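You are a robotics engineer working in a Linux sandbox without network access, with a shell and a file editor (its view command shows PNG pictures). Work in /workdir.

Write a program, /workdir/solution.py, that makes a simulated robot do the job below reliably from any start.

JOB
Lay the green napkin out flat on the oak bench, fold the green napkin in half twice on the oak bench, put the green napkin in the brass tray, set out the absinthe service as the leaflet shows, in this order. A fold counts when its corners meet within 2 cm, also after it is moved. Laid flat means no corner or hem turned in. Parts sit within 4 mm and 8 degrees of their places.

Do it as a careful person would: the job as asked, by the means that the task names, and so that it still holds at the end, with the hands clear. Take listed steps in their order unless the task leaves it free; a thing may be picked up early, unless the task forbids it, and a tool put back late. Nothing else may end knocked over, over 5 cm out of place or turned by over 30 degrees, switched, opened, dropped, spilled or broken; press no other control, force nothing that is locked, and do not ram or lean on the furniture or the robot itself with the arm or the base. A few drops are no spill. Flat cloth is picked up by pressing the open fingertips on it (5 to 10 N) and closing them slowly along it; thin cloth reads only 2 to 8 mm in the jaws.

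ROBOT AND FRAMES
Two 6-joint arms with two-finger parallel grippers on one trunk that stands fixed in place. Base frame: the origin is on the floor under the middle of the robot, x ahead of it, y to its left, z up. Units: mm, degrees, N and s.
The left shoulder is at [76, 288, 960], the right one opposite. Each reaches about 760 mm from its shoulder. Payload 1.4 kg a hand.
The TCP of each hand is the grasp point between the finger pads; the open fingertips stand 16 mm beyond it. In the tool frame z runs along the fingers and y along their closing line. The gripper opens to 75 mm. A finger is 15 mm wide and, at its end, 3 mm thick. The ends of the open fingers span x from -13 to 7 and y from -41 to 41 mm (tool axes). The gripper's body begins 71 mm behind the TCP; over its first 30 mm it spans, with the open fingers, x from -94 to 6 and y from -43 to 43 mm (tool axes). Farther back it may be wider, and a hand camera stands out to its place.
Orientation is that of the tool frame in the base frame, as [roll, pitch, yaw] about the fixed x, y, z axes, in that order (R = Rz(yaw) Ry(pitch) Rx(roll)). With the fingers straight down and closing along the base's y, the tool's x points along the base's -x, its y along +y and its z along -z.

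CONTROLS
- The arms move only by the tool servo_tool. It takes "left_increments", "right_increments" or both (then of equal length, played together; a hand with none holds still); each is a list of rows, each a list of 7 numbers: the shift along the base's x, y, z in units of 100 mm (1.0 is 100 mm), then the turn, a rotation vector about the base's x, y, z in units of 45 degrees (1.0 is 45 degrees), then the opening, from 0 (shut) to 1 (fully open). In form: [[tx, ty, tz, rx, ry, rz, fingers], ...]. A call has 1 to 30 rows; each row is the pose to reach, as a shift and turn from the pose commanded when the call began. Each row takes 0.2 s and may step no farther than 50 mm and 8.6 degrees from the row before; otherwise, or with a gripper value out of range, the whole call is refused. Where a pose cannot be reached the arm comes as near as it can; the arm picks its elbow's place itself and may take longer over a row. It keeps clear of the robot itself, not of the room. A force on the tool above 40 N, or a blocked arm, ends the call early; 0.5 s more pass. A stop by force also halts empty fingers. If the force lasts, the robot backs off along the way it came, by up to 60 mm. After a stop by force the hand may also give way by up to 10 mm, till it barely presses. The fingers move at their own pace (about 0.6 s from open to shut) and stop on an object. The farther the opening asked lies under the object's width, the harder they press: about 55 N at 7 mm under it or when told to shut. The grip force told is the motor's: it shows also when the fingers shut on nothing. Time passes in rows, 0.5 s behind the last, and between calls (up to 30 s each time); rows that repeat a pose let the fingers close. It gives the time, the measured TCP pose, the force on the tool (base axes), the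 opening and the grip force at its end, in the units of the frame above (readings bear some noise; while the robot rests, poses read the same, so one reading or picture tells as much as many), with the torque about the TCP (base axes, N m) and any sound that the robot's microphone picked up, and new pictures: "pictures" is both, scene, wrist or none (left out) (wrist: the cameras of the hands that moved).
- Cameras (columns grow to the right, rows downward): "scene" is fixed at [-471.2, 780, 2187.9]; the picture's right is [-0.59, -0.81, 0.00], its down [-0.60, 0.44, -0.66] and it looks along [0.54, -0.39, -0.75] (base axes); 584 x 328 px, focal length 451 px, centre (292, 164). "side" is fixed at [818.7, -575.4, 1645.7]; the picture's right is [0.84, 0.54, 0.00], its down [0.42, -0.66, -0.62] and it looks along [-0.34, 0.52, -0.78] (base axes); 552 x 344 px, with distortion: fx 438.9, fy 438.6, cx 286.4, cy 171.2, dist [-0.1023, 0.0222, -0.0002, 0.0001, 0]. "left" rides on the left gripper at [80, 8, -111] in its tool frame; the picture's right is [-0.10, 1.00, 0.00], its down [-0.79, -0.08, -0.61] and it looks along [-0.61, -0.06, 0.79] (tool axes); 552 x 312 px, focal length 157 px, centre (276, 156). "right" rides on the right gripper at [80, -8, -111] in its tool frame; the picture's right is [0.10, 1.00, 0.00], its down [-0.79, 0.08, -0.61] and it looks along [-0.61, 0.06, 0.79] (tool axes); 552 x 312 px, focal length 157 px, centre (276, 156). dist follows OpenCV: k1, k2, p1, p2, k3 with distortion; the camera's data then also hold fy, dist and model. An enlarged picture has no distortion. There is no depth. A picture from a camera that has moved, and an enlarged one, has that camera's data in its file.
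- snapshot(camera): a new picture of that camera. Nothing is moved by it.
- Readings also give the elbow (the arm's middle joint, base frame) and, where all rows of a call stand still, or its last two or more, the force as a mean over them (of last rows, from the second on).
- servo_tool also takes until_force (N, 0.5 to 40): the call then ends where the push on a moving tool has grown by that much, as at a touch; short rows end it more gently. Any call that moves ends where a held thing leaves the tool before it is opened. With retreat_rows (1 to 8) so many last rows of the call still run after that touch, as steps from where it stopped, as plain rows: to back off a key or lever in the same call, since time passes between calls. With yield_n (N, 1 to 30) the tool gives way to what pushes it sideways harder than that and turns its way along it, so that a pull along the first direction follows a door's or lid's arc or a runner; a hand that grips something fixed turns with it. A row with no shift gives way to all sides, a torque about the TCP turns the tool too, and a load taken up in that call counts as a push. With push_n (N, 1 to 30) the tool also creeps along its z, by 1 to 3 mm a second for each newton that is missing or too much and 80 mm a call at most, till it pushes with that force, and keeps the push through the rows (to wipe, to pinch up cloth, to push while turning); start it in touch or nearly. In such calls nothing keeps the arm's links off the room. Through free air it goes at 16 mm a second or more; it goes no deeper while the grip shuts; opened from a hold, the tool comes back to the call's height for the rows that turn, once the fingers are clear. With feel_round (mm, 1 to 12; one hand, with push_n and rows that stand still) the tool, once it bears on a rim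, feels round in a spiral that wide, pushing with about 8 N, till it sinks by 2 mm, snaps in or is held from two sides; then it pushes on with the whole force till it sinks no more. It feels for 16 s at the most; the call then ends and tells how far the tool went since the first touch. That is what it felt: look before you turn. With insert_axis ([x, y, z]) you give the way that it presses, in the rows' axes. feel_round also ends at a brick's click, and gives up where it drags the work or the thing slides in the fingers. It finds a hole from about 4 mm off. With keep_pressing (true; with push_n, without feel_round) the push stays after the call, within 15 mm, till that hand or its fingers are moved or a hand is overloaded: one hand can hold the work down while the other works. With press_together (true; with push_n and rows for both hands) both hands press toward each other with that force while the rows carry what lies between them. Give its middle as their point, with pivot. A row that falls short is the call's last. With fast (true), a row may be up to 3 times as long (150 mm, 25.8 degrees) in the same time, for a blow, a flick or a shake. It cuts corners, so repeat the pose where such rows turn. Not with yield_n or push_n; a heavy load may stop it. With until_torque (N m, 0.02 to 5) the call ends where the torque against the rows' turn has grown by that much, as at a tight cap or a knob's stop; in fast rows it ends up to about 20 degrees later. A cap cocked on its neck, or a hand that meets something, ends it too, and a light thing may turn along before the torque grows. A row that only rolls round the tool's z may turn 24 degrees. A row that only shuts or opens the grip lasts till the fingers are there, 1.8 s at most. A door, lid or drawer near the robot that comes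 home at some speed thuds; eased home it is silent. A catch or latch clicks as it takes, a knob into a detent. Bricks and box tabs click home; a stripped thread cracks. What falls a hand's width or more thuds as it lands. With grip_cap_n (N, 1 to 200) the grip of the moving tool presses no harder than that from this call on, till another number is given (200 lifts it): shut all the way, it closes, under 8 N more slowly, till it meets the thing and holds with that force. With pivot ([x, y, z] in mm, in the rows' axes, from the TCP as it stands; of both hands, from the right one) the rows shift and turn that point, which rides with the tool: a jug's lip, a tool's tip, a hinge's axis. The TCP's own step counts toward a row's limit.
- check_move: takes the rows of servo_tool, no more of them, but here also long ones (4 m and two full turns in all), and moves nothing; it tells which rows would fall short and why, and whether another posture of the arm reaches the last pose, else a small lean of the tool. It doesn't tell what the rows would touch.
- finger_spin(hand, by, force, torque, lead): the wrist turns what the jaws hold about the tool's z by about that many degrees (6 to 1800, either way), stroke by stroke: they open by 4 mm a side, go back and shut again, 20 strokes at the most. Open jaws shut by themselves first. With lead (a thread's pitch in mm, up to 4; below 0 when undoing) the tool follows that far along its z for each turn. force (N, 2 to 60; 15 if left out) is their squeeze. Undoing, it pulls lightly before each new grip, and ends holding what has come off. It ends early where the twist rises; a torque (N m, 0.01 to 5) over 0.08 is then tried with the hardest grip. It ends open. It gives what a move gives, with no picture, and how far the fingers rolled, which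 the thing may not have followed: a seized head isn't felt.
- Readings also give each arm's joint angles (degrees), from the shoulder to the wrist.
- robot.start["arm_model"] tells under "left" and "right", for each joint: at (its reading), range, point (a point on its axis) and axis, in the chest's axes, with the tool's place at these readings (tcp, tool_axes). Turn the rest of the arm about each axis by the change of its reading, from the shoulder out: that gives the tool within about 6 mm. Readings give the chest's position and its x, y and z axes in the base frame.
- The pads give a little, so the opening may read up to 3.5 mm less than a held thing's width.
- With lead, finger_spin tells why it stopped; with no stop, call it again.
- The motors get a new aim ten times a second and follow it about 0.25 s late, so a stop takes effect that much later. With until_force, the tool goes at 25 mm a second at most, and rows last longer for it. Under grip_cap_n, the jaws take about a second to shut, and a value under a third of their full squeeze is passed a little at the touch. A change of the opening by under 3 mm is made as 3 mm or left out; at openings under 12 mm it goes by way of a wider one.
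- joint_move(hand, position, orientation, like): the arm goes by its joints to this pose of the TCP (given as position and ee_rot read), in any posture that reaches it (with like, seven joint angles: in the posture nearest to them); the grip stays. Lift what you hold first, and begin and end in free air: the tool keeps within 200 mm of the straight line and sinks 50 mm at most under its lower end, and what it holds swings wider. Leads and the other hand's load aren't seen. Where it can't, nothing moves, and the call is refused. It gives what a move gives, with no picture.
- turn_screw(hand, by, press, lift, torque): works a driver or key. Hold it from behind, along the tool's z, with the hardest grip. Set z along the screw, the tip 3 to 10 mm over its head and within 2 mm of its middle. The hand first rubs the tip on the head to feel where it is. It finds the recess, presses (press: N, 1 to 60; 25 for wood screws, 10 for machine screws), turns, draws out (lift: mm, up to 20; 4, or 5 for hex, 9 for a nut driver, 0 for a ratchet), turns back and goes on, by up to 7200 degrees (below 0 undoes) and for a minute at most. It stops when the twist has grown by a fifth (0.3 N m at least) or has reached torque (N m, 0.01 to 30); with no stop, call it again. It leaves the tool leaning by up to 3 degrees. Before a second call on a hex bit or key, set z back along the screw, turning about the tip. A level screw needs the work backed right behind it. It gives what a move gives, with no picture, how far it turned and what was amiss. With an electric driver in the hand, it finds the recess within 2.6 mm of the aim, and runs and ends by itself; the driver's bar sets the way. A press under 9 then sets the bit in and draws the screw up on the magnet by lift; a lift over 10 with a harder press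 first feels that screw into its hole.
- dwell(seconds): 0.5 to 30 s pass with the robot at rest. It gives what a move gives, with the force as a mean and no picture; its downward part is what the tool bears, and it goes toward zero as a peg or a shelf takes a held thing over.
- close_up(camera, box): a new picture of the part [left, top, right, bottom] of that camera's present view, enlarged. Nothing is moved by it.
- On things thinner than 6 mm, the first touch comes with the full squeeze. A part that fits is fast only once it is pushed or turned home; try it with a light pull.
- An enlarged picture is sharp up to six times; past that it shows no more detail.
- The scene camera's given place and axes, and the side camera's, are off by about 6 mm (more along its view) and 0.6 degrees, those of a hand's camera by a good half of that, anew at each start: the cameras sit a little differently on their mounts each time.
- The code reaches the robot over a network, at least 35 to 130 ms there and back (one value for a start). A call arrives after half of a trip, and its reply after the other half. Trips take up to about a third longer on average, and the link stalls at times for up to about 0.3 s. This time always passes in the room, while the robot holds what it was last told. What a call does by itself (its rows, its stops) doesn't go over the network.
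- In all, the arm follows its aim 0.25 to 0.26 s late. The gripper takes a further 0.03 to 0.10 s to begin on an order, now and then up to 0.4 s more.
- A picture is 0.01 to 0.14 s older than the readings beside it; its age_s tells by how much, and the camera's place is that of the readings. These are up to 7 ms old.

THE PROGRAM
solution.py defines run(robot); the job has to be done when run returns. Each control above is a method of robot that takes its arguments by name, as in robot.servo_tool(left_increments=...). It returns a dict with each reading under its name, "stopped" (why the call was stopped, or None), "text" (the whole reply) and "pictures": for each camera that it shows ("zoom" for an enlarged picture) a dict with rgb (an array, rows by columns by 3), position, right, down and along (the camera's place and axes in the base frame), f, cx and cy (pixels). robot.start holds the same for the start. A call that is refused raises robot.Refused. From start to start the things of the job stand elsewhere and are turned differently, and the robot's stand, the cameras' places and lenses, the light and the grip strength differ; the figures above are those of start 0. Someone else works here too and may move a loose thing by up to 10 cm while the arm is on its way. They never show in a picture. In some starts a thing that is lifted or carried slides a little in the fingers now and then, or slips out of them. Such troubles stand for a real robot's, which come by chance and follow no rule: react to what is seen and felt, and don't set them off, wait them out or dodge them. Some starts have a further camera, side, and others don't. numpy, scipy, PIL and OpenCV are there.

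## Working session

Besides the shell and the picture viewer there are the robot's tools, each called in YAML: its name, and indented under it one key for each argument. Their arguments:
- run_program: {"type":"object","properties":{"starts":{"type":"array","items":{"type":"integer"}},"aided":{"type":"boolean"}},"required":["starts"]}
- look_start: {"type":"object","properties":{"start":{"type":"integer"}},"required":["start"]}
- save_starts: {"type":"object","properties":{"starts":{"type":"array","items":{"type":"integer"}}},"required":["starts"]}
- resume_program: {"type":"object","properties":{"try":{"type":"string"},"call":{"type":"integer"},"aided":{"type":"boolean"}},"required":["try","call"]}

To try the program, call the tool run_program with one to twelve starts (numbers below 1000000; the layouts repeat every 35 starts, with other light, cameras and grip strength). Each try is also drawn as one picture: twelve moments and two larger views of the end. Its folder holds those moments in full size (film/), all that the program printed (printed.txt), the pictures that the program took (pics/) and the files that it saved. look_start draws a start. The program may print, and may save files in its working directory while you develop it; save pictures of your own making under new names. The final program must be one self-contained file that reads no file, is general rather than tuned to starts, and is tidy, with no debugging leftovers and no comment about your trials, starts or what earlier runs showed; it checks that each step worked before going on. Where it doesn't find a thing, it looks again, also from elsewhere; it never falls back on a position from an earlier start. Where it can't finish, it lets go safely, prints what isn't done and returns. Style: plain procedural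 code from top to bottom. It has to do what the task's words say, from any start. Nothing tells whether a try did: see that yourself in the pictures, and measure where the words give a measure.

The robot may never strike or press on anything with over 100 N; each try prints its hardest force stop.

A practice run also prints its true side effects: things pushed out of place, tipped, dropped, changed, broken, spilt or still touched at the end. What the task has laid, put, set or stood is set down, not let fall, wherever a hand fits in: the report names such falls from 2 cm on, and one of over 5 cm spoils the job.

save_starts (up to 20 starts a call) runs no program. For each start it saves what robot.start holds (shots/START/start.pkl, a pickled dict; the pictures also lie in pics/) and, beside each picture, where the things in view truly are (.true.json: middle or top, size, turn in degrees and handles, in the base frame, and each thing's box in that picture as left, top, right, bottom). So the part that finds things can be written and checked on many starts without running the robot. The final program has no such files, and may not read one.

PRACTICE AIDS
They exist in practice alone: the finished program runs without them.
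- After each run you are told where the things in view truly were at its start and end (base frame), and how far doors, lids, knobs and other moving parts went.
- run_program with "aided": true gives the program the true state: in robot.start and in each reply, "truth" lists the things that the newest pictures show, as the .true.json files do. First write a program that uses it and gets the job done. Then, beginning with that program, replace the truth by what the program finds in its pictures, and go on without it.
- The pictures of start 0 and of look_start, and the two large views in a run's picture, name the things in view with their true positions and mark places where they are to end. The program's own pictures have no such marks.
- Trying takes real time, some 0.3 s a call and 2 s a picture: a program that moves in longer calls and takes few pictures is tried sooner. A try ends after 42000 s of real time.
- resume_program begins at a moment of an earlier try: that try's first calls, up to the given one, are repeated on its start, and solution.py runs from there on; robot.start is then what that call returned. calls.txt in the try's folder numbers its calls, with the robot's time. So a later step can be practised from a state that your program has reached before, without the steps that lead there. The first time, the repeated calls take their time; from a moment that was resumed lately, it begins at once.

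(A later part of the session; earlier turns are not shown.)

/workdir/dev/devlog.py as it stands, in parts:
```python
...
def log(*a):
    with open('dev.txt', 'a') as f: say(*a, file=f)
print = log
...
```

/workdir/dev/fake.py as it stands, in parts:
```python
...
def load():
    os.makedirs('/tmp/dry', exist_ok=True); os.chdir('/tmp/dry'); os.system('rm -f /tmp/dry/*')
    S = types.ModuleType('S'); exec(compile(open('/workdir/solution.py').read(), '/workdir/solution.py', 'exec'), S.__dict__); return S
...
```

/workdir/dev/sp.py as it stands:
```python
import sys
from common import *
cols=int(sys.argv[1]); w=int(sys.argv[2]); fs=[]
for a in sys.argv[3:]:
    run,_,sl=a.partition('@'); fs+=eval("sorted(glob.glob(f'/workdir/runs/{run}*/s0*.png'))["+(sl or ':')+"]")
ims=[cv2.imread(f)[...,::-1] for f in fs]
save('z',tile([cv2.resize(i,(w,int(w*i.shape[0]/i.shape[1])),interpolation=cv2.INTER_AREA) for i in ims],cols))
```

```bash
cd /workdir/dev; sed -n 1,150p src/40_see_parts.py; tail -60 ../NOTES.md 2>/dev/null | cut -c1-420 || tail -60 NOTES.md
```

```text
# ---------------------------------------------------------------- seeing the parts

# A part's pose is the middle of its foot and its axes. A round part has a profile of radii and heights, a square one a box.
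# Rings are round edges, each a radius and a middle. The fingers take a part at the height `hold`.
PARTS = {
    "board": dict(hold=9, box=(270, 330, 9), rings=[(17, 0, -75, 23), (10, 0, -75, 23), (10.5, 113, -30, 36)]),
    "ring": dict(profile=[(17, 0), (17, 14)]),
    "block": dict(box=(14, 42, 7)),
    "holder": dict(hold=27, profile=[(10.5, 0), (10.5, 27)], rings=[(10.5, 0, 0, 27), (4, 0, 0, 27), (10.5, 0, 0, 0)]),
    "plank": dict(hold=16, box=(230, 80, 16), rings=[(25.3, -78, 0, 16), (27.3, -6, 0, 16), (16.3, 52, 0, 16), (7, 98, 0, 45), (5, 98, 0, 45)]),
    "socket": dict(hold=29, profile=[(7, 0), (7, 29)], rings=[(7, 0, 0, 29), (5, 0, 0, 29), (7, 0, 0, 0)]),
    "glass": dict(hold=72, profile=[(23.5, 0), (24.3, 10), (28.5, 90)], rings=[(28.5, 0, 0, 90), (26, 0, 0, 90), (23.8, 0, 0, 0.5)]),
    "carafe": dict(hold=103, profile=[(24, 0), (26, 3), (26, 58), (24, 70), (19.5, 80), (13, 92), (12.8, 112)],
                   rings=[(12.8, 0, 0, 112), (10, 0, 0, 112), (26, 0, 0, 3)]),
    "miniature": dict(hold=74, profile=[(13.5, 0), (15, 2), (15, 52), (8.2, 64), (8.2, 80)],
                      rings=[(8.2, 0, 0, 80), (8.2, 0, 0, 64), (15, 0, 0, 52), (15.2, 0, 0, 44), (15.2, 0, 0, 18), (13.5, 0, 0, 0)]),
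    "bowl": dict(hold=19, profile=[(19, 0), (24.5, 10.9), (29, 11), (29, 24)], rings=[(29, 0, 0, 24), (26.5, 0, 0, 24), (29, 0, 0, 11)]),
    "cube": dict(hold=13, box=(16, 16, 16), rings=[]),
    "stopper": dict(hold=22, profile=[(7.5, 0), (9, 3), (9, 13.6), (14, 13.7), (14, 27), (10, 31)],
                    rings=[(10, 0, 0, 31), (14, 0, 0, 27), (14, 0, 0, 13.7), (7.5, 0, 0, 0)]),
    "stirrer": dict(hold=110, profile=[(2, 0), (2.7, 2), (2.7, 101), (5, 101.1), (6.5, 103), (6.5, 116), (4, 119)],
                    rings=[(4, 0, 0, 119), (6.5, 0, 0, 116), (6.5, 0, 0, 103), (2.3, 0, 0, 0.5)]),
    "tip": dict(profile=[(2, 0), (2.7, 2), (2.7, 12)], rings=[(2.3, 0, 0, 0.5)]),
}
HOLLOWS = {"glass": dict(profile=[(21, 0), (29, 150)]), "bowl": dict(profile=[(15, 0), (44, 60)])}
FIXTURES = {"ring": ("board", (0, -75, 9)), "block": ("board", (64, -85, 9)), "holder": ("board", (113, -30, 9)), "socket": ("plank", (98, 0, 16))}

# The spot of colour by which a part is found: its height, its radius, its tones and their spread.
SPOTS = {
    "glass": (50, 22, (-0.1, 0.15, -0.09), (0.9, 0.09, 0.11)),
    "carafe": (45, 20, (-0.25, 0.18, 0.16), (0.8, 0.1, 0.09)),
    "miniature": (54, 11, (-0.5, 0.36, -0.5), (1.2, 0.24, 0.35)),
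    "bowl": (17, 24, (0, 0.21, 0.26), (1.2, 0.09, 0.11)),
    "cube": (15, 7, (0.5, 0.23, 0.28), (0.6, 0.11, 0.13)),
    "stopper": (23, 12, (-0.1, -0.05, -0.7), (1.4, 0.2, 0.35)),
    "stirrer": (111, 6, (-1.1, -1.1, 0.05), (1.4, 0.6, 0.4)),
}


def extent(name):
    """A part's greatest radius and its height."""
    part = PARTS[name]
    return np.max(part["profile"], axis=0) if "profile" in part else np.array([length(part["box"][:2]) / 2, part["box"][2]])


def tilt_of(pose):
    return np.degrees(np.arccos(np.clip(pose[1][2, 2], -1, 1)))


def depth_in(part, points):
    """How deep these points, in the part's axes, lie in it; outside, how far they are from it, below 0."""
    if "box" in part:
        beyond = abs(points - part["box"][2] / 2 * Z) - np.array(part["box"]) / 2
    else:
        radii, heights = np.transpose(part["profile"])
        beyond = np.stack([length(points[..., :2]) - np.interp(points[..., 2], heights, radii), abs(points[..., 2] - heights[-1] / 2) - heights[-1] / 2], -1)
    return -length(np.maximum(beyond, 0)) - np.minimum(beyond.max(-1), 0)


def skin(name, pose):
    """Points all over a part."""
    part = PARTS[name]
    if "box" in part:
        points = np.stack(np.meshgrid(*[np.linspace(-side / 2, side / 2, 2 + side // 15) for side in part["box"]]), -1) + part["box"][2] / 2 * Z
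    else:
        radii, heights = np.transpose(part["profile"])
        levels = np.r_[heights, np.arange(0, heights[-1], 12)][:, None, None]
        points = np.interp(levels, heights, radii) * along(np.arange(0, 360, 20)) + levels * Z
    return pose[0] + points.reshape(-1, 3) @ pose[1].T


def contour(part, eye):
    """Points on the edges that a part shows to an eye, and the edges' directions, all in the part's axes."""
    edges = []
    for radius, *middle in part["rings"]:
        angles = np.linspace(0, 360, int(16 + radius), endpoint=False)
        edges.append(np.hstack([radius * along(angles) + middle, along(angles + 90)]))
    if "profile" in part:
        radii, heights = np.transpose(part["profile"])
        levels = np.arange(3.2, heights[-1], 4)[:, None]
        radius = np.interp(levels, heights, radii)
        slope = (np.interp(levels + 0.01, heights, radii) - radius) / 0.01
        cosines = (radius + slope * (eye[2] - levels))[:, 0] / max(length(eye[:2]), 1)
        for side in (-1, 1):
            out = along(heading(eye) + side * np.degrees(np.arccos(np.clip(cosines, -1, 1))))
            edges.append(np.hstack([radius * out + levels * Z, unit(slope * out + Z)])[abs(cosines) < 1])
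    for k, side in enumerate(part.get("box", [])):
        shares = np.stack(np.meshgrid(np.linspace(-0.4, 0.4, 5 + side // 12), (-0.5, 0.5), (-0.5, 0.5)), -1).reshape(-1, 3)
        edges.append(np.hstack([(np.roll(shares, k, 1) + Z / 2) * part["box"], 0 * shares + STILL[k]]))
    points, ways = np.hsplit(np.concatenate(edges), 2)
    shown = depth_in(part, points + unit(eye - points) * np.array([1.5, 4, 8, 13, 20, 30, 45])[:, None, None]).max(0) < 0.3
    return points[shown], ways[shown]


def edge_field(view, sigma):
    """How strongly each pixel of a view lies within some pixels of an edge, as a vector at twice the edge's angle."""
    fields = view.setdefault("fields", {})
    if not fields:
        light = blur(np.log(view["rgb"] + 20.0), 1.0)
        across, down = (cv2.Scharr(light, -1, *order, scale=1 / 32) for order in ((1, 0), (0, 1)))
        field = np.stack([(down ** 2 - across ** 2).sum(2), -2 * (across * down).sum(2)], -1)
        strength = np.sqrt(length(field))[..., None] + 1e-6
        fields[0] = field / strength / (strength + 0.06)
    step = int(np.clip(round(2 * np.log2(2 * sigma)), 0, 11))
    if step not in fields:
        sigma = 2 ** (step / 2) / 2
        fields[step] = blur(fields[0], sigma) * np.float32(np.hypot(1, sigma / 1.6))
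    return fields[step]


def changed(name, pose, changes):
    """The part's poses after these shifts and turns about its hold."""
    hold, axes = PARTS[name]["hold"] * Z, turn(changes[..., 3:]) @ pose[1]
    return pose[0] + pose[1] @ hold + changes[..., :3] - axes @ hold, axes


def edge_scorer(name, pose, views, margin):
    """A function that tells for poses near this one how well the views show the part's edges there, within so many mm."""
    probes = []
    for view in views:
        points, ways = contour(PARTS[name], (view["place"] - pose[0]) @ pose[1])
        places = pose[0] + points @ pose[1].T
        shown = seen(view, places)
        if shown.any():
            across, down = unit(project(view, places + 0.1 * ways @ pose[1].T) - project(view, places))[shown].T
            field = edge_field(view, margin * view["f"] / ((places[shown].mean(0) - view["place"]) @ view["axes"][:, 2]))
            probes.append((view, field, points[shown], np.c_[across ** 2 - down ** 2, 2 * across * down]))

    def scores(feet, axes):
        found = [(sample(field, project(view, feet[:, None] + points @ axes.transpose(0, 2, 1))) * wanted).sum(2) for view, field, points, wanted in probes]
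        return np.tanh(np.hstack(found + [np.zeros((len(feet), 6))])).mean(1)

    return scores


def fit_part(name, pose, views, shifts, spins, reach=4.0, finest=0.4, stay=0.0):
    """The pose at which the views show the part best, and its score, after shifts along some axes and turns about others.

    With `stay`, each change has to gain so much of the score, and a large one a few times that.
    """
    shifts, spins = np.reshape(shifts, (-1, 3)), np.reshape(spins, (-1, 3)) * np.degrees(1 / max(extent(name)[0], 0.7 * PARTS[name]["hold"]))
    freedoms = np.block([[shifts, 0 * shifts], [0 * spins, spins]])
    steps = np.stack(np.meshgrid(*[[0, -1, 1]] * len(freedoms), indexing="ij"), -1).reshape(-1, len(freedoms))
    steps, total = steps[abs(steps).sum(1) <= 3], 0
    leaps = np.kron(np.eye(len(freedoms)), np.linspace(-2.5 * reach, 2.5 * reach, 20)[:, None])
    for size in reach * 0.5 ** np.arange(np.log2(reach / finest * 4)):
        scorer, changes = edge_scorer(name, pose, views, max(size / 2, finest)), np.r_[size * steps, leaps]
        for _ in range(5):
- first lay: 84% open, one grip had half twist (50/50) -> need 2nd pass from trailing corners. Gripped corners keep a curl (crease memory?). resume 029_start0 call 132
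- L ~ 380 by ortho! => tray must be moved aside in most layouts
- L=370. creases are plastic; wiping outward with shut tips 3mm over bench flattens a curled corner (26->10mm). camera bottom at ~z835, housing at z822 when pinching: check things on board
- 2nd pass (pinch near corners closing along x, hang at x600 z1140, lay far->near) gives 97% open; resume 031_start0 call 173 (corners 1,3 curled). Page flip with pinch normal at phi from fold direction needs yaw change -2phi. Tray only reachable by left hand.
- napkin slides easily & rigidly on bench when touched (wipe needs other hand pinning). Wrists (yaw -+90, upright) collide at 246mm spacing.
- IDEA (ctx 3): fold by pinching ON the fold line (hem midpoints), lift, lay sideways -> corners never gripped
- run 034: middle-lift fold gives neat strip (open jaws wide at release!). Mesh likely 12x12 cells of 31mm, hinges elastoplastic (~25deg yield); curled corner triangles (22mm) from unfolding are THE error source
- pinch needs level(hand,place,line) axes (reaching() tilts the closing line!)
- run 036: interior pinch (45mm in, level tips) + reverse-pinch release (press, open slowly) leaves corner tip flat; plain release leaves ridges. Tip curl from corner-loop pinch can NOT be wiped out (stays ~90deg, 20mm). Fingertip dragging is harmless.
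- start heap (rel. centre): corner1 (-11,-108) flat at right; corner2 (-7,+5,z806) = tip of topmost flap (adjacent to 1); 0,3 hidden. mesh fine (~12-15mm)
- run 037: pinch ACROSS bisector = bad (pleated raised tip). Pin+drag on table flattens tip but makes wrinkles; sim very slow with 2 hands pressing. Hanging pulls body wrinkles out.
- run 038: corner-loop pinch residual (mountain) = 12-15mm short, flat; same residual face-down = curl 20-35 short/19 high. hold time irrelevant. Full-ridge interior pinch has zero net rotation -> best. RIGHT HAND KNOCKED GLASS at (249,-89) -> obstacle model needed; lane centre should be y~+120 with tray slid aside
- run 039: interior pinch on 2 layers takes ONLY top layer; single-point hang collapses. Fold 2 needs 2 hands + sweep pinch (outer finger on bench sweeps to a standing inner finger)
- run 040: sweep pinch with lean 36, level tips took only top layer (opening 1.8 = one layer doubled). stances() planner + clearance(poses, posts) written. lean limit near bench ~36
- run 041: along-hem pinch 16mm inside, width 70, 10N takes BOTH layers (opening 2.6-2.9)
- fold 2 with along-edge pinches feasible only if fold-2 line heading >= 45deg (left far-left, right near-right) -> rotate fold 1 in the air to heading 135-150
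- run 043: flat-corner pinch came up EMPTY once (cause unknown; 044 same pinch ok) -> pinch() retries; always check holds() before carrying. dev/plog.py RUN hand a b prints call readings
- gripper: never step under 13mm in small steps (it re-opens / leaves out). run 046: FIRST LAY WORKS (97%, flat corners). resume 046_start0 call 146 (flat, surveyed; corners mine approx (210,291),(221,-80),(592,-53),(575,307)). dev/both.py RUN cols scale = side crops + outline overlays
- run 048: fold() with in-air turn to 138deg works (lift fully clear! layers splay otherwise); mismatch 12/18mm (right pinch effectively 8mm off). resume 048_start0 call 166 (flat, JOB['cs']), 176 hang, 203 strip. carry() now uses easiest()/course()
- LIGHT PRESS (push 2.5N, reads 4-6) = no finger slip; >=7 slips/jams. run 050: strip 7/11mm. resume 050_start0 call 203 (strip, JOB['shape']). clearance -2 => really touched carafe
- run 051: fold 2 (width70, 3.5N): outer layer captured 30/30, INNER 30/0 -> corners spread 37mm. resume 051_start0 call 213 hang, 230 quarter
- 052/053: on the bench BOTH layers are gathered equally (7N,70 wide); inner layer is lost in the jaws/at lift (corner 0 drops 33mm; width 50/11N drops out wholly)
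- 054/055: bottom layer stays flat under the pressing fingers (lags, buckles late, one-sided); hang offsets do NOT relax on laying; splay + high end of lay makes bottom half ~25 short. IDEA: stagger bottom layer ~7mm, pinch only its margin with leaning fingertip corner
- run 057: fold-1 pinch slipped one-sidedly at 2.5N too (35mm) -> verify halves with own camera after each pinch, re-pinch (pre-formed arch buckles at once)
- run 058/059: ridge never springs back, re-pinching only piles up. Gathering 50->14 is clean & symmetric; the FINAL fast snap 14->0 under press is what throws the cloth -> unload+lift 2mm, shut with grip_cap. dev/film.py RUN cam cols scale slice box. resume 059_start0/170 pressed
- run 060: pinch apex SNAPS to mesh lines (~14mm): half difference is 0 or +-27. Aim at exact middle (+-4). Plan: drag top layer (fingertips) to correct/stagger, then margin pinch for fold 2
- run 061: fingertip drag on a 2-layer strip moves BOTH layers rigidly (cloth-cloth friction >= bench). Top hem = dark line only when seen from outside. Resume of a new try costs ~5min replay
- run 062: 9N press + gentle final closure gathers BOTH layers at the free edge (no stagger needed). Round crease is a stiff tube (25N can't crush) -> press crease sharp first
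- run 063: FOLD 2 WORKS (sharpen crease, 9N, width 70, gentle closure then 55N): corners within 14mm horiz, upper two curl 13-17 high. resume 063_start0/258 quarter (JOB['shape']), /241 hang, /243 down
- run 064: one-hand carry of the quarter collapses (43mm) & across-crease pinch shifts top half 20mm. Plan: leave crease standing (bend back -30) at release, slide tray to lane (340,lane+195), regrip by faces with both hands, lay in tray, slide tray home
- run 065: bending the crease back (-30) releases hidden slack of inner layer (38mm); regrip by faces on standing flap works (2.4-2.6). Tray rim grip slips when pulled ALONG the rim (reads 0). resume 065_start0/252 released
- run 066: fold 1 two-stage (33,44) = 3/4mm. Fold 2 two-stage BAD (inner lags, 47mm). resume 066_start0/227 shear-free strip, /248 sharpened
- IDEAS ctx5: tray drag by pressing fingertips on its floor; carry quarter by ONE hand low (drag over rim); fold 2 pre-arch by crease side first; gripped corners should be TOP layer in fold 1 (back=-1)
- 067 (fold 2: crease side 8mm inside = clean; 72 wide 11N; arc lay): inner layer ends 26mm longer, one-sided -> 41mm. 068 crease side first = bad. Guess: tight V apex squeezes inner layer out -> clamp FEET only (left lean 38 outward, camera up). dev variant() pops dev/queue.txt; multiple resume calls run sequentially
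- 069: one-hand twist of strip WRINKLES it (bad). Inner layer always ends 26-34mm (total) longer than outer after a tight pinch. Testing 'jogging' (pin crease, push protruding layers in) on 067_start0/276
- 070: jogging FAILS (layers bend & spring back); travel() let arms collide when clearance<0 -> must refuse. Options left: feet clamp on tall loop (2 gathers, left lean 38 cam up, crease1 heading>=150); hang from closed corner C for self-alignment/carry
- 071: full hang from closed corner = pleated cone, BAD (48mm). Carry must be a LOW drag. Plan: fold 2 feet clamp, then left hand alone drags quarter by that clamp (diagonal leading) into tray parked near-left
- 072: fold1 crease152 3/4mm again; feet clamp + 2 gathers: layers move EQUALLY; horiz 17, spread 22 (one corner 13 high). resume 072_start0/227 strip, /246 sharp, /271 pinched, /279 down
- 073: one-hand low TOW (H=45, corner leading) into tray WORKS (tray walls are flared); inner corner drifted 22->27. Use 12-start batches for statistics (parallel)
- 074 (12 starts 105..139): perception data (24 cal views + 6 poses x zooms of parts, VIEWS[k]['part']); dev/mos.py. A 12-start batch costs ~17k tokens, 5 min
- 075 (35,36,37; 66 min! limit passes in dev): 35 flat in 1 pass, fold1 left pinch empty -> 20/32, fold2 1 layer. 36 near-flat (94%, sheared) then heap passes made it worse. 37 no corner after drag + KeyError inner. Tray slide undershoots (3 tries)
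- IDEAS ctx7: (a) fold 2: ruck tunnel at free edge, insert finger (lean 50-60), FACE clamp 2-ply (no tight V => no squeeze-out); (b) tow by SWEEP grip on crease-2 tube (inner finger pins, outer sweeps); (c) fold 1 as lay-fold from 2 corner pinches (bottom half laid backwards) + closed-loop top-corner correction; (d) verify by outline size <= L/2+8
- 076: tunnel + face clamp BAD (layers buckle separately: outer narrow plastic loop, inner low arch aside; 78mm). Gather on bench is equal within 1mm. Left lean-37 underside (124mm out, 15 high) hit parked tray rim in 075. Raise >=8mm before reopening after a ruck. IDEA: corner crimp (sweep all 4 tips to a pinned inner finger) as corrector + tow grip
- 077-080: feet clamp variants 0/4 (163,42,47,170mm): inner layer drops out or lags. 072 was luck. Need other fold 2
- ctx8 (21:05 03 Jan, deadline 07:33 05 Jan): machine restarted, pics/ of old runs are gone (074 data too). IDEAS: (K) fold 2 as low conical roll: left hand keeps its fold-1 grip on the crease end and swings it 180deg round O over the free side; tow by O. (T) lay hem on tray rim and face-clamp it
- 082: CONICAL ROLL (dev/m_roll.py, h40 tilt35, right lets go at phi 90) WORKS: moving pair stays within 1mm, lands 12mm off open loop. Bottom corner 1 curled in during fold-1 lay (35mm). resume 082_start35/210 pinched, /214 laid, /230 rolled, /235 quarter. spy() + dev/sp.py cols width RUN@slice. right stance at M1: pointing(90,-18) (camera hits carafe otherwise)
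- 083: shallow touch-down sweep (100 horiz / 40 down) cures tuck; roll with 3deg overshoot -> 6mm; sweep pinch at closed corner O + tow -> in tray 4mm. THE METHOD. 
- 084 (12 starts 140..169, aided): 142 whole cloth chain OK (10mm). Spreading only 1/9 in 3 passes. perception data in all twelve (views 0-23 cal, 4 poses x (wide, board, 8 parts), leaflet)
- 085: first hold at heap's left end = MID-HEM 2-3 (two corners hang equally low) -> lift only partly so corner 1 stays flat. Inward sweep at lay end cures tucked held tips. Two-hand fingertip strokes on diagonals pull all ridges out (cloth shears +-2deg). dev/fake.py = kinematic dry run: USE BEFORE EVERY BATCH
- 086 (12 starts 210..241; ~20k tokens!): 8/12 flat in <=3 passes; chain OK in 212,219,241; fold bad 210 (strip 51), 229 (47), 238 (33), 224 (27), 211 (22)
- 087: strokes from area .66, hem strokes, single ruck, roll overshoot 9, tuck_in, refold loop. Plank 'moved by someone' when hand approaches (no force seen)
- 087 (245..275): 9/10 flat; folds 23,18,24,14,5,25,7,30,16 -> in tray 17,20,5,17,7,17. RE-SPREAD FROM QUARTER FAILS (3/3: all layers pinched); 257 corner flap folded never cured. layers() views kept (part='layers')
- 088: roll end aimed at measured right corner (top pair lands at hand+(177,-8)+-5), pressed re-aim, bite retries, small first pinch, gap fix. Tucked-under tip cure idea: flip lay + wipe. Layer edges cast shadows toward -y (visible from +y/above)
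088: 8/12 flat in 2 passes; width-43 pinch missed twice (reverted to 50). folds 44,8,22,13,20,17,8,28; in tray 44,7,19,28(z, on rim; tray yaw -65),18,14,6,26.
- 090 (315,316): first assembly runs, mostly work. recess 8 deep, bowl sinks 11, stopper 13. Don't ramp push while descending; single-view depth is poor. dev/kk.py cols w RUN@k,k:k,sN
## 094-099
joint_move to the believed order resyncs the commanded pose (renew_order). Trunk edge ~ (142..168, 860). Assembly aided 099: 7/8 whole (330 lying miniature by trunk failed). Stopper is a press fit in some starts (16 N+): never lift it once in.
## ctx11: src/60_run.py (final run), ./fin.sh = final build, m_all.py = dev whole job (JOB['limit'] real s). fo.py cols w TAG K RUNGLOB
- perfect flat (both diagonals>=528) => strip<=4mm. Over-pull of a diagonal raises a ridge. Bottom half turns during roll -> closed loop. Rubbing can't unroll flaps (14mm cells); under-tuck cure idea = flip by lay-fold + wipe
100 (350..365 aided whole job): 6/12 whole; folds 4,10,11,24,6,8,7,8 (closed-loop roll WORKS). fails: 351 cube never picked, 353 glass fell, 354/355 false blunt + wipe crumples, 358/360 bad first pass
```

```bash
cd /workdir; awk '/mark parked/{f=1} /mark stow/{f=0} f' runs/100_start358/dev.txt | cut -c1-230 | head -48; cd dev; python sp.py 4 400 100_start358@0:12
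```

```text
== mark parked call 122 t=242.4 real 367
   lacks [296. 298.] [0, 1, 1, 1] [202. 119. 114. 221.]
   flat? 0.16 [[433.0, 39.0], [549.0, 22.0], [598.0, 229.0], [475.0, 241.0]] [ 0.  2. 46.  2.] [207. 117. 213. 124.] [120, 119, 116, 120]
== pass 60 heap 1 0
   bite 1.7 True
dragged #141 [[428, 113, 736], [518, 11, 736], [471, 341, 738], [471, 336, 742]] 0.24 879.0
== mark dragged call 141 t=293.0 real 444
   corners [([524.0, 14.0], 115, 1.6), ([454.0, 36.0], 43, 12.0)]
   take 15 right lean 30 body->-155 cam->-155 q=[40. 64. 62. 25. 98. 13.]
taut 350 #178 [[340, -59, 903], [357, -68, 1024], [397, 202, 903], [369, 307, 911]] 0.18 1092.0
triangle #183 [[434, -51, 736], [562, -73, 739], [444, 198, 736], [433, 302, 737]] 0.4 803.0
== mark triangle call 183 t=396.3 real 749
   corners [([439.0, 303.0], -46, 3.8), ([600.0, 301.0], -128, 4.4), ([437.0, -29.0], 33, 9.0), ([642.0, -133.0], 114, 25.0)]
   corners [([440.0, 304.0], -46, 2.3), ([437.0, -29.0], 33, 9.0), ([589.0, 299.0], -128, 11.6), ([642.0, -133.0], 114, 25.0)]
   take 0 left lean 0 body->-180 cam->-92 q=[ 1. 50. 86. 43. 90. 88.]
taut 360 #213 [[344, 42, 992], [393, -63, 1073], [434, 147, 886], [438, 337, 1097]] 0.27 1147.0
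   carry cost 21.5
swept #216 [[338, 15, 740], [284, -79, 736], [440, 134, 736], [317, 326, 736]] 0.54 784.0
free #224 [[333, 18, 737], [274, -126, 735], [453, 123, 736], [307, 342, 736]] 0.63 768.0
   sides [325. 156. 307. 263.] diag [159. 469.] h [ 1. -1.  0.  0.]
== mark free call 224 t=488.9 real 1113
   lacks [133. 161.] [1, 0, 0, 0] [ 60. 204. 200.  42.]
   flat? 0.629 [[224.0, -122.0], [505.0, -139.0], [532.0, 330.0], [252.0, 346.0]] [ 39. 131. 128.  41.] [469. 281. 469. 281.] [107, 62, 106, 10]
== pass 90 pair -1.0 10.24
   take 6 left lean 12 body->133 cam->133 q=[ 17.  34. 117.  19.  84. -30.] right lean 0 body->-180 cam->-146 q=[43. 63. 61. 56. 90.  9.]
taut 213 #268 [[404, 120, 808], [359, -1, 973], [448, 71, 1015], [396, 245, 1001]] 0.15 1138.0
swept #271 [[246, 124, 736], [436, -16, 736], [503, 47, 736], [486, 240, 737]] 0.55 776.0
free #279 [[250, 122, 736], [480, -13, 735], [540, 74, 736], [510, 264, 737]] 0.68 766.0
   sides [296. 267. 106. 192.] diag [294. 279.] h [ 0. -1.  0.  1.]
== mark free call 279 t=611.8 real 1448
   lacks [173. 181.] [0, 0, 1, 0] [137.  73.  42. 137.]
   flat? 0.664 [[242.0, 258.0], [285.0, -63.0], [668.0, -12.0], [625.0, 309.0]] [102. 114.  45.  29.] [387. 324. 387. 324.] [88, 71, 25, 61]
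   flat? 0.664 [[242.0, 258.0], [285.0, -63.0], [668.0, -12.0], [625.0, 309.0]] [102. 114.  45.  29.] [387. 324. 387. 324.] [88, 71, 25, 61]
== pass 40 pair -1.0 13.062420975053014
   take 77 left lean 12 body->162 cam->162 q=[  5.  68.  51.  50.  87. -13.] right lean 36 body->-135 cam->-135 q=[ 32.  79.  34.  32.  83. -10.]
taut 220 #312 [[367, 108, 813], [359, -9, 974], [438, 90, 1015], [383, 232, 1027]] 0.19 1140.0
swept #315 [[258, 116, 736], [428, -17, 736], [519, 39, 737], [460, 249, 737]] 0.51 778.0
free #325 [[259, 118, 736], [446, -27, 735], [553, 43, 736], [498, 280, 737]] 0.65 767.0
   sides [289. 237. 128. 243.] diag [303. 311.] h [ 0. -1.  0.  1.]
== mark free call 325 t=719.4 real 1690
   lacks [158. 217.] [1, 0, 0, 0] [180. 118. 188. 250.]
   flat? 0.645 [[267.0, 120.0], [519.0, -125.0], [761.0, 125.0], [507.0, 370.0]] [  2.  84. 125.  85.] [347. 352. 348. 353.] [56, 90, 88, 59]
== pass 110 heap 1 0
   take 10 left lean 0 body->-180 cam->-98 q=[ 27.  28. 129.  23.  90. 109.]
dragged #360 [[368, 367, 840], [390, 235, 751], [387, -4, 737], [441, 239, 736]] 0.25 871.0
== mark dragged call 360 t=804.4 real 1817
   corners [([393.0, 0.0], 64, 2.5), ([452.0, 22.0], 142, 10.6)]
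   take 0 right lean 0 body->-180 cam->-26 q=[  49.   61.   66.   53.   90. -105.]
```

View /workdir/view/z.png

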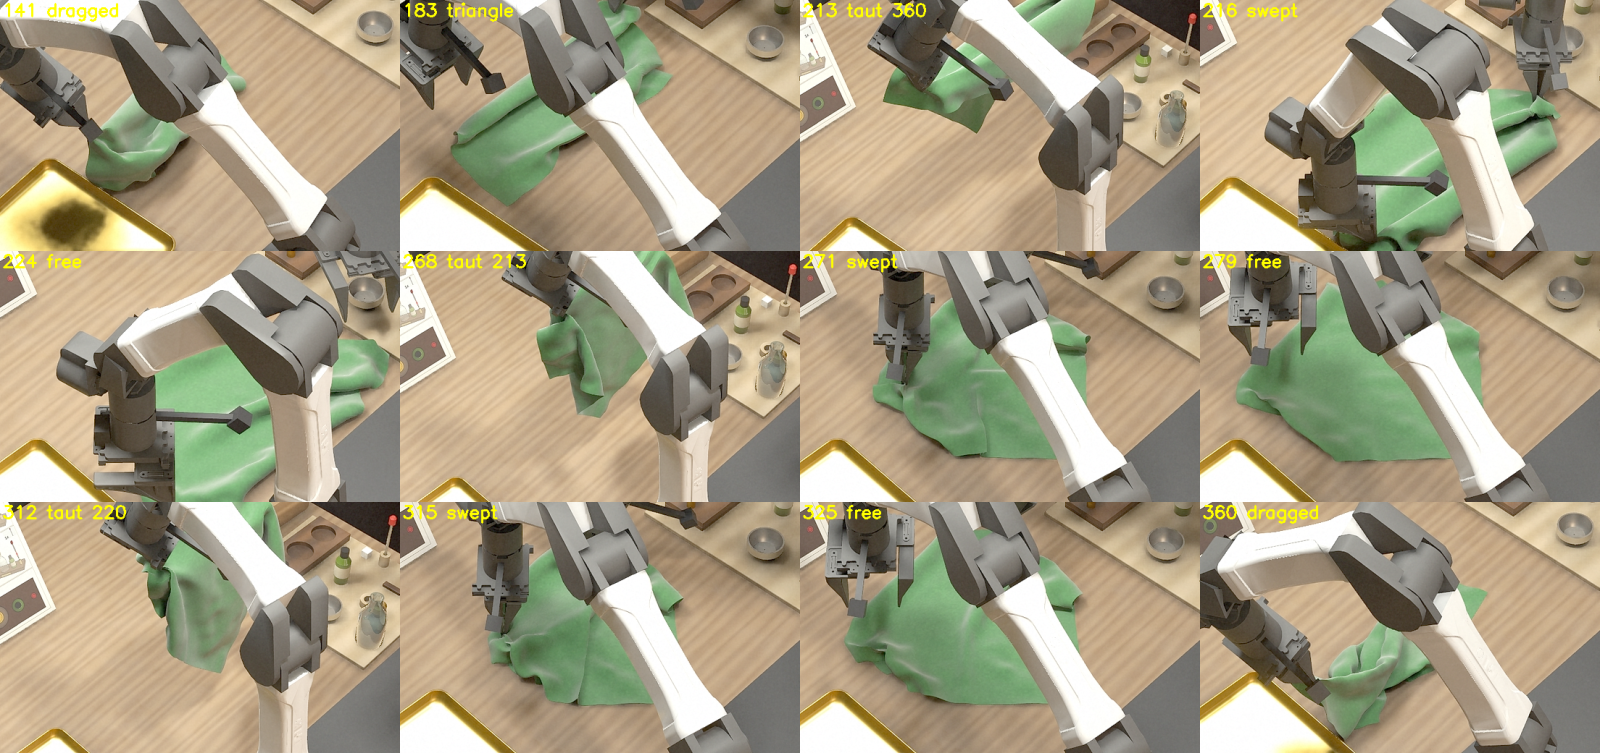

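```bash
cd /workdir/dev; cat > t_op.py <<'E'
import sys,pickle,glob,re,numpy as np
for d in sorted(sum([glob.glob(f'/workdir/runs/{r}*') for r in sys.argv[1:]],[])):
    try: L=pickle.load(open(d+'/log.pkl','rb'))['log']
    except Exception as e: continue
    out=[]
    for l in open(d+'/dev.txt'):
        m=re.match(r'taut (\d+) #(\d+) (\[\[.*\]\])',l)
        if m:
            k=int(m[2]); c=np.array(eval(m[3]))
            r=next(L[i][2] for i in range(min(k,len(L)-1),0,-1) if 'left_opening' in L[i][2])
            out.append(f"t{m[1]} L{r['left_opening']} R{r['right_opening']} low{int(r['left_position'][2]-c[:,2].min())}")
        m=re.match(r'free #\d+ \[\[.*\]\] ([\d.]+)',l)
        if m: out.append(f'=> {m[1]} |')
    print(d[-12:],*out)
E
python t_op.py 087 088 100
```

```text
087_start245 t345 L0.7 R1.8 low283 t236 L1.8 R1.8 low303 => 0.52 | t424 L1.8 R1.4 low277 => 0.57 | t421 L1.7 R1.6 low236 t277 L1.7 R1.6 low340 => 0.93 | t255 L2.6 R1.9 low112 => 0.31 | => 0.18 | => 0.18 | => 0.21 |
087_start246 t368 L1.7 R1.7 low287 t282 L1.5 R1.7 low341 => 0.89 |
087_start248
087_start250 t350 L1.9 R1.6 low297 t286 L1.9 R1.6 low325 => 0.81 |
087_start251 t392 L1.6 R1.2 low281 t289 L1.6 R1.2 low342 => 0.97 | t303 L1.9 R1.9 low304 t363 L1.9 R1.9 low261 => 0.54 | t345 L1.9 R1.9 low231 t230 L1.9 R1.9 low236 => 0.42 | t304 L2.2 R1.9 low226 => 0.43 | t253 L1.6 R2.8 low296 => 0.44 |
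087_start253 t374 L1.7 R1.7 low290 t287 L1.7 R1.7 low333 => 0.88 | t272 L1.7 R1.7 low327 => 0.98 |
087_start257 t371 L1.5 R1.8 low293 t287 L1.5 R1.8 low339 => 0.96 | t296 L1.8 R1.8 low336 => 0.98 | t297 L1.8 R1.8 low328 => 0.85 | t295 L1.5 R1.8 low324 => 0.86 |
087_start261 t322 L2.8 R1.2 low302 t295 L1.6 R1.2 low333 => 0.85 |
087_start263 t350 L1.5 R1.5 low305 t278 L1.7 R1.5 low331 => 0.83 |
087_start265 t353 L1.4 R1.7 low303 t281 L1.7 R1.7 low348 => 0.93 | => 0.17 | => 0.18 | => 0.14 | => 0.16 |
087_start274
087_start275 t280 L2.5 R1.6 low278 t280 L1.8 R1.6 low326 => 0.92 |
088_start280 t367 L1.8 R1.8 low299 t298 L1.8 R1.8 low323 => 0.91 |
088_start281 => 0.24 | t326 L1.7 R1.7 low299 => 0.52 |
088_start282 t354 L1.5 R1.5 low297 t250 L1.9 R1.5 low329 => 0.82 | t289 L2.3 R1.5 low331 => 0.84 |
088_start285 => 0.26 | t374 L1.6 R2.0 low263 t283 L1.8 R2.0 low290 => 0.75 |
088_start286 t379 L2.2 R1.9 low278 t282 L1.9 R1.9 low331 => 0.88 |
088_start287 t354 L1.8 R1.8 low291 t249 L1.8 R1.8 low335 => 0.72 | t251 L1.8 R1.8 low331 => 0.96 |
088_start289 => 0.23 | => 0.19 |
088_start292 t355 L1.5 R1.5 low307 t272 L1.7 R1.5 low312 => 0.9 | t308 L1.9 R1.9 low321 => 0.95 |
088_start293 t351 L1.7 R1.7 low300 t278 L1.7 R2.0 low318 => 0.81 |
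088_start303 t320 L2.3 R1.5 low289 t287 L1.5 R1.5 low351 => 0.81 |
088_start305 t325 L1.6 R1.5 low293 t297 L1.6 R1.5 low337 => 0.95 |
088_start308 t376 L1.7 R1.3 low293 t279 L1.7 R1.3 low346 => 0.92 |
100_start350 t376 L1.7 R1.7 low295 t295 L2.0 R1.7 low338 => 0.83 |
100_start351 t352 L1.7 R1.5 low296 t288 L1.7 R1.5 low340 => 0.77 | t278 L1.5 R1.3 low317 => 0.94 |
100_start352 t354 L1.7 R1.6 low299 t280 L1.6 R1.6 low314 => 0.83 |
100_start353 t370 L1.6 R1.6 low288 t285 L1.8 R1.6 low338 => 0.92 |
100_start354 t349 L1.6 R2.4 low194 t185 L1.6 R2.4 low321 => 0.73 | t298 L1.6 R1.6 low309 => 0.89 |
100_start355 t371 L1.8 R1.6 low291 t281 L1.8 R1.6 low327 => 0.83 | t276 L1.8 R1.6 low308 => 0.85 | t286 L1.6 R1.8 low332 => 0.96 |
100_start356 t374 L1.7 R1.6 low291 t282 L1.7 R1.6 low321 => 0.87 |
100_start357 t372 L1.5 R1.6 low281 t280 L1.9 R1.6 low331 => 0.94 |
100_start358 t350 L1.4 R2.4 low176 t360 L1.7 R2.4 low242 => 0.63 | t213 L1.7 R1.7 low323 => 0.68 | t220 L1.7 R2.0 low316 => 0.65 | t377 L1.7 R1.7 low253 t253 L2.0 R1.7 low231 => 0.48 |
100_start359 t370 L1.8 R1.4 low287 t279 L1.8 R1.4 low352 => 0.86 |
100_start360 t351 L2.0 R2.0 low266 t238 L1.6 R2.0 low271 => 0.49 | t399 L1.6 R1.6 low237 t274 L2.2 R1.6 low286 => 0.54 |
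100_start365 t354 L1.4 R1.9 low302 t273 L1.9 R1.9 low337 => 0.91 |
```

```bash
cd /workdir/dev; cat fo.py; python fo.py 6 270 dragged 0 '100_*'
```

```text
# fo.py cols width TAG K RUNGLOB... : first outline picture after the K-th mark TAG
import glob, cv2, numpy as np, sys, re
cols, w, tag, K = int(sys.argv[1]), int(sys.argv[2]), sys.argv[3], int(sys.argv[4]); ims=[]
for g in sys.argv[5:]:
  for r in sorted(glob.glob('/workdir/runs/'+g)):
    ns=[int(x) for x in re.findall(rf'^(?:== mark {tag} call |{tag} #)(\d+)', open(r+'/dev.txt').read(), re.M)]
    if len(ns)<=max(K,0): continue
    fs=[f for f in sorted(glob.glob(r+'/o*.png')) if int(f[-8:-4])>ns[K]]
    if not fs: continue
    im=cv2.imread(fs[0]); im=(255*(im/255.)**.75).astype(np.uint8); cv2.putText(im,r.split('start')[-1],(300,22),0,.8,(0,255,255),2); ims.append(cv2.resize(im,(w,int(w*im.shape[0]/im.shape[1])),interpolation=cv2.INTER_AREA))
ims+=[ims[0]*0]*(-len(ims)%cols)
cv2.imwrite('/workdir/view/z.png', np.vstack([np.hstack(ims[k:k+cols]) for k in range(0,len(ims),cols)]))
```

View /workdir/view/z.png

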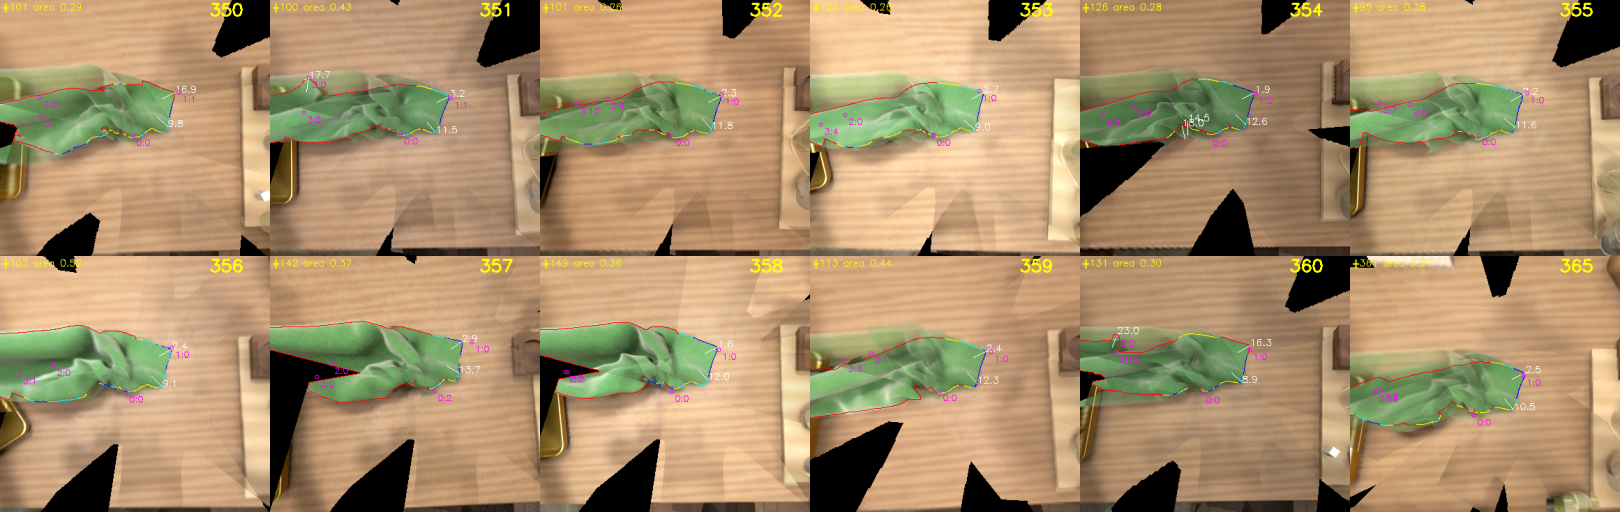

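```bash
cd /workdir; for s in 353 350 351 352 356 357 359 365; do echo "--- $s"; grep -B5 -A16 "mark flat" runs/100_start$s/dev.txt | grep -v "travel\|== mark\|^before\|stroked\|lacks\|^rucked\|^pinched\|flat?" | cut -c1-130; done | head -120; cat dev/devlog.py | head -80
```

```text
--- 353
   sides [375. 375. 376. 374.] diag [531. 530.] h [0. 0. 6. 1.]
   hems left [183.5 184. ]
   hems right [185.8 190.5]
   hems left [186.5 184.9]
   hems right [186.9 188. ]
   hems left [168.  164.5]
   hems right [169.  169.5]
   moved [ 18.  18. -20. -18.]
   moved [ 17.  20. -36. -18.] [1.8, 1.9]
strip #333 [[493, 311, 736], [482, -49, 736], [498, -66, 743], [495, 311, 738]] 0.49 763.0
--- 350
   sides [372. 376. 378. 371.] diag [529. 529.] h [0. 1. 0. 7.]
   hems left [188. 185.]
   hems right [185.6 192.1]
   hems left [190. 183.]
   hems right [189.6 188.2]
   hems left [185.6 187.2]
   hems left [171.2 170.5]
   hems right [171.  170.5]
   moved [ 19.  17. -20. -12.]
   moved [ 20.  16. -20. -12.] [1.7, 1.7]
strip #289 [[494, 322, 736], [499, -52, 736], [504, -52, 737], [500, 320, 743]] 0.49 761.0
--- 351
   sides [374. 374. 375. 375.] diag [529. 530.] h [4. 0. 5. 0.]
   hems left [183. 186.]
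   hems right [184.2 193.1]
   hems left [183.5 188. ]
   hems right [188.9 189.3]
   hems left [164.1 165.1]
   hems right [178.9 170. ]
   moved [ 18.  16. -15. -19.]
   moved [ 17.  16. -23. -21.] [1.7, 1.7]
strip #400 [[493, 322, 736], [498, -54, 736], [498, -58, 740], [494, 319, 739]] 0.5 760.0
--- 352
   sides [372. 375. 373. 371.] diag [524. 531.] h [ 0.  1. 13.  2.]
   hems left [185.8 187.5]
   hems right [190.  191.9]
   hems left [191.8 184. ]
   hems right [191.2 192.9]
   hems left [189.8 190.8]
   hems left [167.6 168.5]
   hems right [172.2 170.6]
   moved [ 20.  25. -16. -14.]
   moved [ 20.  25. -16. -15.] [1.8, 1.7]
strip #294 [[499, 328, 738], [505, -49, 736], [504, -50, 747], [500, 325, 739]] 0.48 760.0
--- 356
   sides [375. 375. 375. 373.] diag [532. 528.] h [0. 2. 7. 0.]
   hems left [184.5 190.5]
   hems right [185.  192.6]
   hems left [188.3 193.2]
   hems right [188.  189.9]
   hems left [171.  168.2]
   hems right [172.5 171. ]
   moved [ 17.  17. -19. -18.]
   moved [ 17.  17. -19. -24.] [1.8, 1.8]
strip #304 [[494, 312, 736], [502, -65, 736], [506, -65, 744], [496, 309, 737]] 0.5 759.0
--- 357
   sides [377. 375. 378. 373.] diag [532. 531.] h [1. 0. 0. 0.]
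   hems left [180.5 187.4]
   hems right [190.3 194.6]
   hems left [187.6 183.7]
   hems right [192.5 188. ]
   hems left [172.5 165.5]
   hems right [174.8 170. ]
   moved [ 21.  19. -19. -16.]
   moved [ 20.  20. -20. -20.] [1.6, 1.8]
strip #311 [[513, 365, 736], [495, -9, 736], [499, -10, 737], [514, 364, 737]] 0.5 758.0
   tips [546.74  64.38] [498.14   7.24]
--- 359
   sides [375. 373. 377. 373.] diag [530. 529.] h [0. 0. 0. 1.]
   hems left [186.9 186. ]
   hems right [191.8 191.4]
   hems left [191.2 190. ]
   hems right [191.7 193.8]
   hems left [169.5 170.5]
   hems right [174.7 174.1]
   moved [ 18.  19. -18. -18.]
   moved [ 17.  20. -17. -17.] [1.8, 1.8]
strip #310 [[498, 363, 739], [495, -10, 736], [498, -12, 736], [500, 362, 740]] 0.5 760.0
   tips [545.42  51.38] [498.75  -4.28]
--- 365
   sides [376. 377. 377. 374.] diag [533. 531.] h [0. 1. 0. 3.]
   hems left [182.  187.5]
   hems right [190.2 184.5]
   hems left [184.5 186. ]
   hems right [184.1 187.7]
   hems left [167.9 167. ]
   hems right [167.3 170.5]
   moved [ 17.  19. -17. -19.]
   moved [ 17.  19. -16. -20.] [1.9, 1.9]
strip #556 [[491, 215, 736], [496, -164, 736], [498, -163, 736], [492, 211, 740]] 0.5 760.0
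   tips [ 544.76 -126.22] [ 499.71 -171.29]
import pickle, time, traceback
say = print
def log(*a):
    with open('dev.txt', 'a') as f: say(*a, file=f)
print = log
class Logged:
    """dev only: records every call"""
    def __init__(self, robot):
        self._r = robot; self.start = robot.start; self.Refused = robot.Refused; self.log = [('start', {}, {k: v for k, v in robot.start.items() if k != 'pictures'}, {c: {a: b for a, b in p.items() if a != 'rgb'} for c, p in robot.start['pictures'].items()})]
        self.truth = {t['name']: t for t in robot.start.get('truth', [])}
        self.n = 0
    def __getattr__(self, name):
        def call(**kw):
            r = getattr(self._r, name)(**kw)
            self.n += 1
            self.truth.update({t['name']: t for t in r.get('truth', [])})
            if name != 'check_move' and (r.get('stopped') or 'out of reach' in r.get('text', '')):
                print('!! call', self.n, r.get('stopped'), [x for x in r['text'].split('\n') if 'out of reach' in x])
            self.log.append((name, kw, {k: v for k, v in r.items() if k != 'pictures'}, {c: {a: b for a, b in p.items() if a != 'rgb'} for c, p in r.get('pictures', {}).items()}))
            self.log[-1][2]['orders'] = {h: (a['order'], a['push'], a['aim']) for h, a in ARM.items()}
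            return r
        return call
VIEWS = []
_view_of = view_of
def view_of(hand, picture):
    v = _view_of(hand, picture); v['n'] = JOB['robot'].n; v['way'] = ARM[hand]['way']
    VIEWS.append({**{k: x for k, x in v.items() if k != 'rgb'}, 'raw': {a: b for a, b in picture.items() if a != 'rgb'}})
    return v
STATES = {}; T0 = time.time()
def mark(tag):
    import copy
    STATES[JOB['robot'].n] = (tag, copy.deepcopy(ARM), copy.deepcopy({k: v for k, v in JOB.items() if k not in ('robot', 'reply')}))
    print(f"== mark {tag} call {JOB['robot'].n} t={JOB['reply'].get('t')} real {time.time() - T0:.0f}")
def restore(robot, run, n):
    import glob
    d = pickle.load(open(glob.glob(f'/workdir/runs/{run}')[0] + '/log.pkl', 'rb'))
    tag, arm, job = d['states'][n]
    ARM.update(arm); JOB.update(job); JOB['robot'] = robot; JOB['reply'] = d['reply'][n] if n in d.get('reply', {}) else robot.start; robot.n = n
    JOB.setdefault('bench', {h: np.array([4.9, -0.27, -0.33]) for h in SIDE})
    for a in ARM.values(): a.setdefault('lens', (156.8, np.array([552, 312])))
def dump():
    pickle.dump(dict(log=JOB['robot'].log, views=VIEWS, arm=ARM, states=STATES), open('log.pkl', 'wb'))
def show(hand, tag=''):
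    p, R = tool(hand); a = ARM[hand]; r = JOB['reply']
    print(f"{tag} #{JOB['robot'].n} t={r['t']} {hand} p={p.round(1)} miss={(p - a['aim'][0]).round(1)} r={length(turn_of(R @ a['aim'][1].T)):.1f} F={r[hand + '_force']} open={r[hand + '_opening']} gf={r[hand + '_gripper_force']}")
def nap(tag='', cam='side'):
    cam = cam if cam in JOB['robot'].start.get('pictures', {cam: 0}) or JOB.get('side') else 'scene'
    JOB['robot'].snapshot(camera=cam); t = JOB['robot'].truth['green napkin']
    print(tag, f"#{JOB['robot'].n}", np.array(t['own_corners']).astype(int).tolist(), t['lies_open'], t['top_z'])
    return np.array(t['own_corners'])
np.set_printoptions(precision=2, suppress=True, linewidth=160)
def run(robot):
    robot = Logged(robot); JOB['robot'] = robot
    try:
        main(robot)
    except Exception:
        log(traceback.format_exc()); say(traceback.format_exc()[-300:])
    finally:
        dump()
def desc(h, p, R): return f"{h} lean {np.degrees(np.arccos(min(1, -R[2,2]))):.0f} body->{heading(-R[:,2]):.0f} cam->{heading(R[:,0]):.0f} q={joints(h,p,R).round()}"
POSTS0 = [(250, -170, 32, 834), (414, -181, 30, 856), (400, -279, 18, 824)] + [(519 + (y + 259) * -.01, y + 9, 45, 790) for y in (-185, -235, -285, -335)]

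_outline = outline
def outline(views, *a, **k):
    sh = _outline(views, *a, **k); low, high, cell = (170, JOB.get('lane', 125) - 300), (720, JOB.get('lane', 125) + 280), 1.5
    g = level_grid(low, high, cell, BENCH + 1)
    im = sum(np.clip(sample(v['rgb'], project(v, g)) * 1.2, 0, 255) * seen(v, g)[..., None] for v in views) / np.maximum(sum(seen(v, g) * 1. for v in views), 1)[..., None]
    im = im.astype(np.uint8)[::-1, ::-1].copy(); px = lambda p: (int((high[1] - p[1]) / cell), int((high[0] - p[0]) / cell)); tag = f"#{JOB['robot'].n}"
    if sh is not None:
        for p, gp in zip(*sh): cv2.circle(im, px(p), 0, (0, 0, 255) if gp < 3 else (0, 255, 255) if gp < 6 else (255, 255, 0) if gp < 12 else (255, 0, 0), -1)
        for c in flat_corners(sh):
            cv2.line(im, px(c['tip']), px(c['tip'] + 30 * along(c['inward'])), (255, 255, 255), 1); cv2.putText(im, f"{c['fault']:.1f}", px(c['tip']), 0, .45, (255, 255, 255), 1)
        tag += f' area {area(sh[0]) / 370 ** 2:.2f}'
    t = JOB['robot'].truth.get('green napkin')
    if t:
        for k, c in enumerate(t['own_corners']): cv2.circle(im, px(mine(c) if JOB.get('mine') else c), 3, (255, 0, 255), 1); cv2.putText(im, f"{k}:{c[2] - 736:.0f}", np.add(px(c), (5, 14)), 0, .4, (255, 0, 255), 1)
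    cv2.putText(im, tag, (3, 14), 0, .45, (255, 255, 0), 1); cv2.imwrite(f"o{JOB['robot'].n:04d}.png", im[..., ::-1])
    return sh
def variant():
    """dev only: pops the next variant from a queue file"""
```

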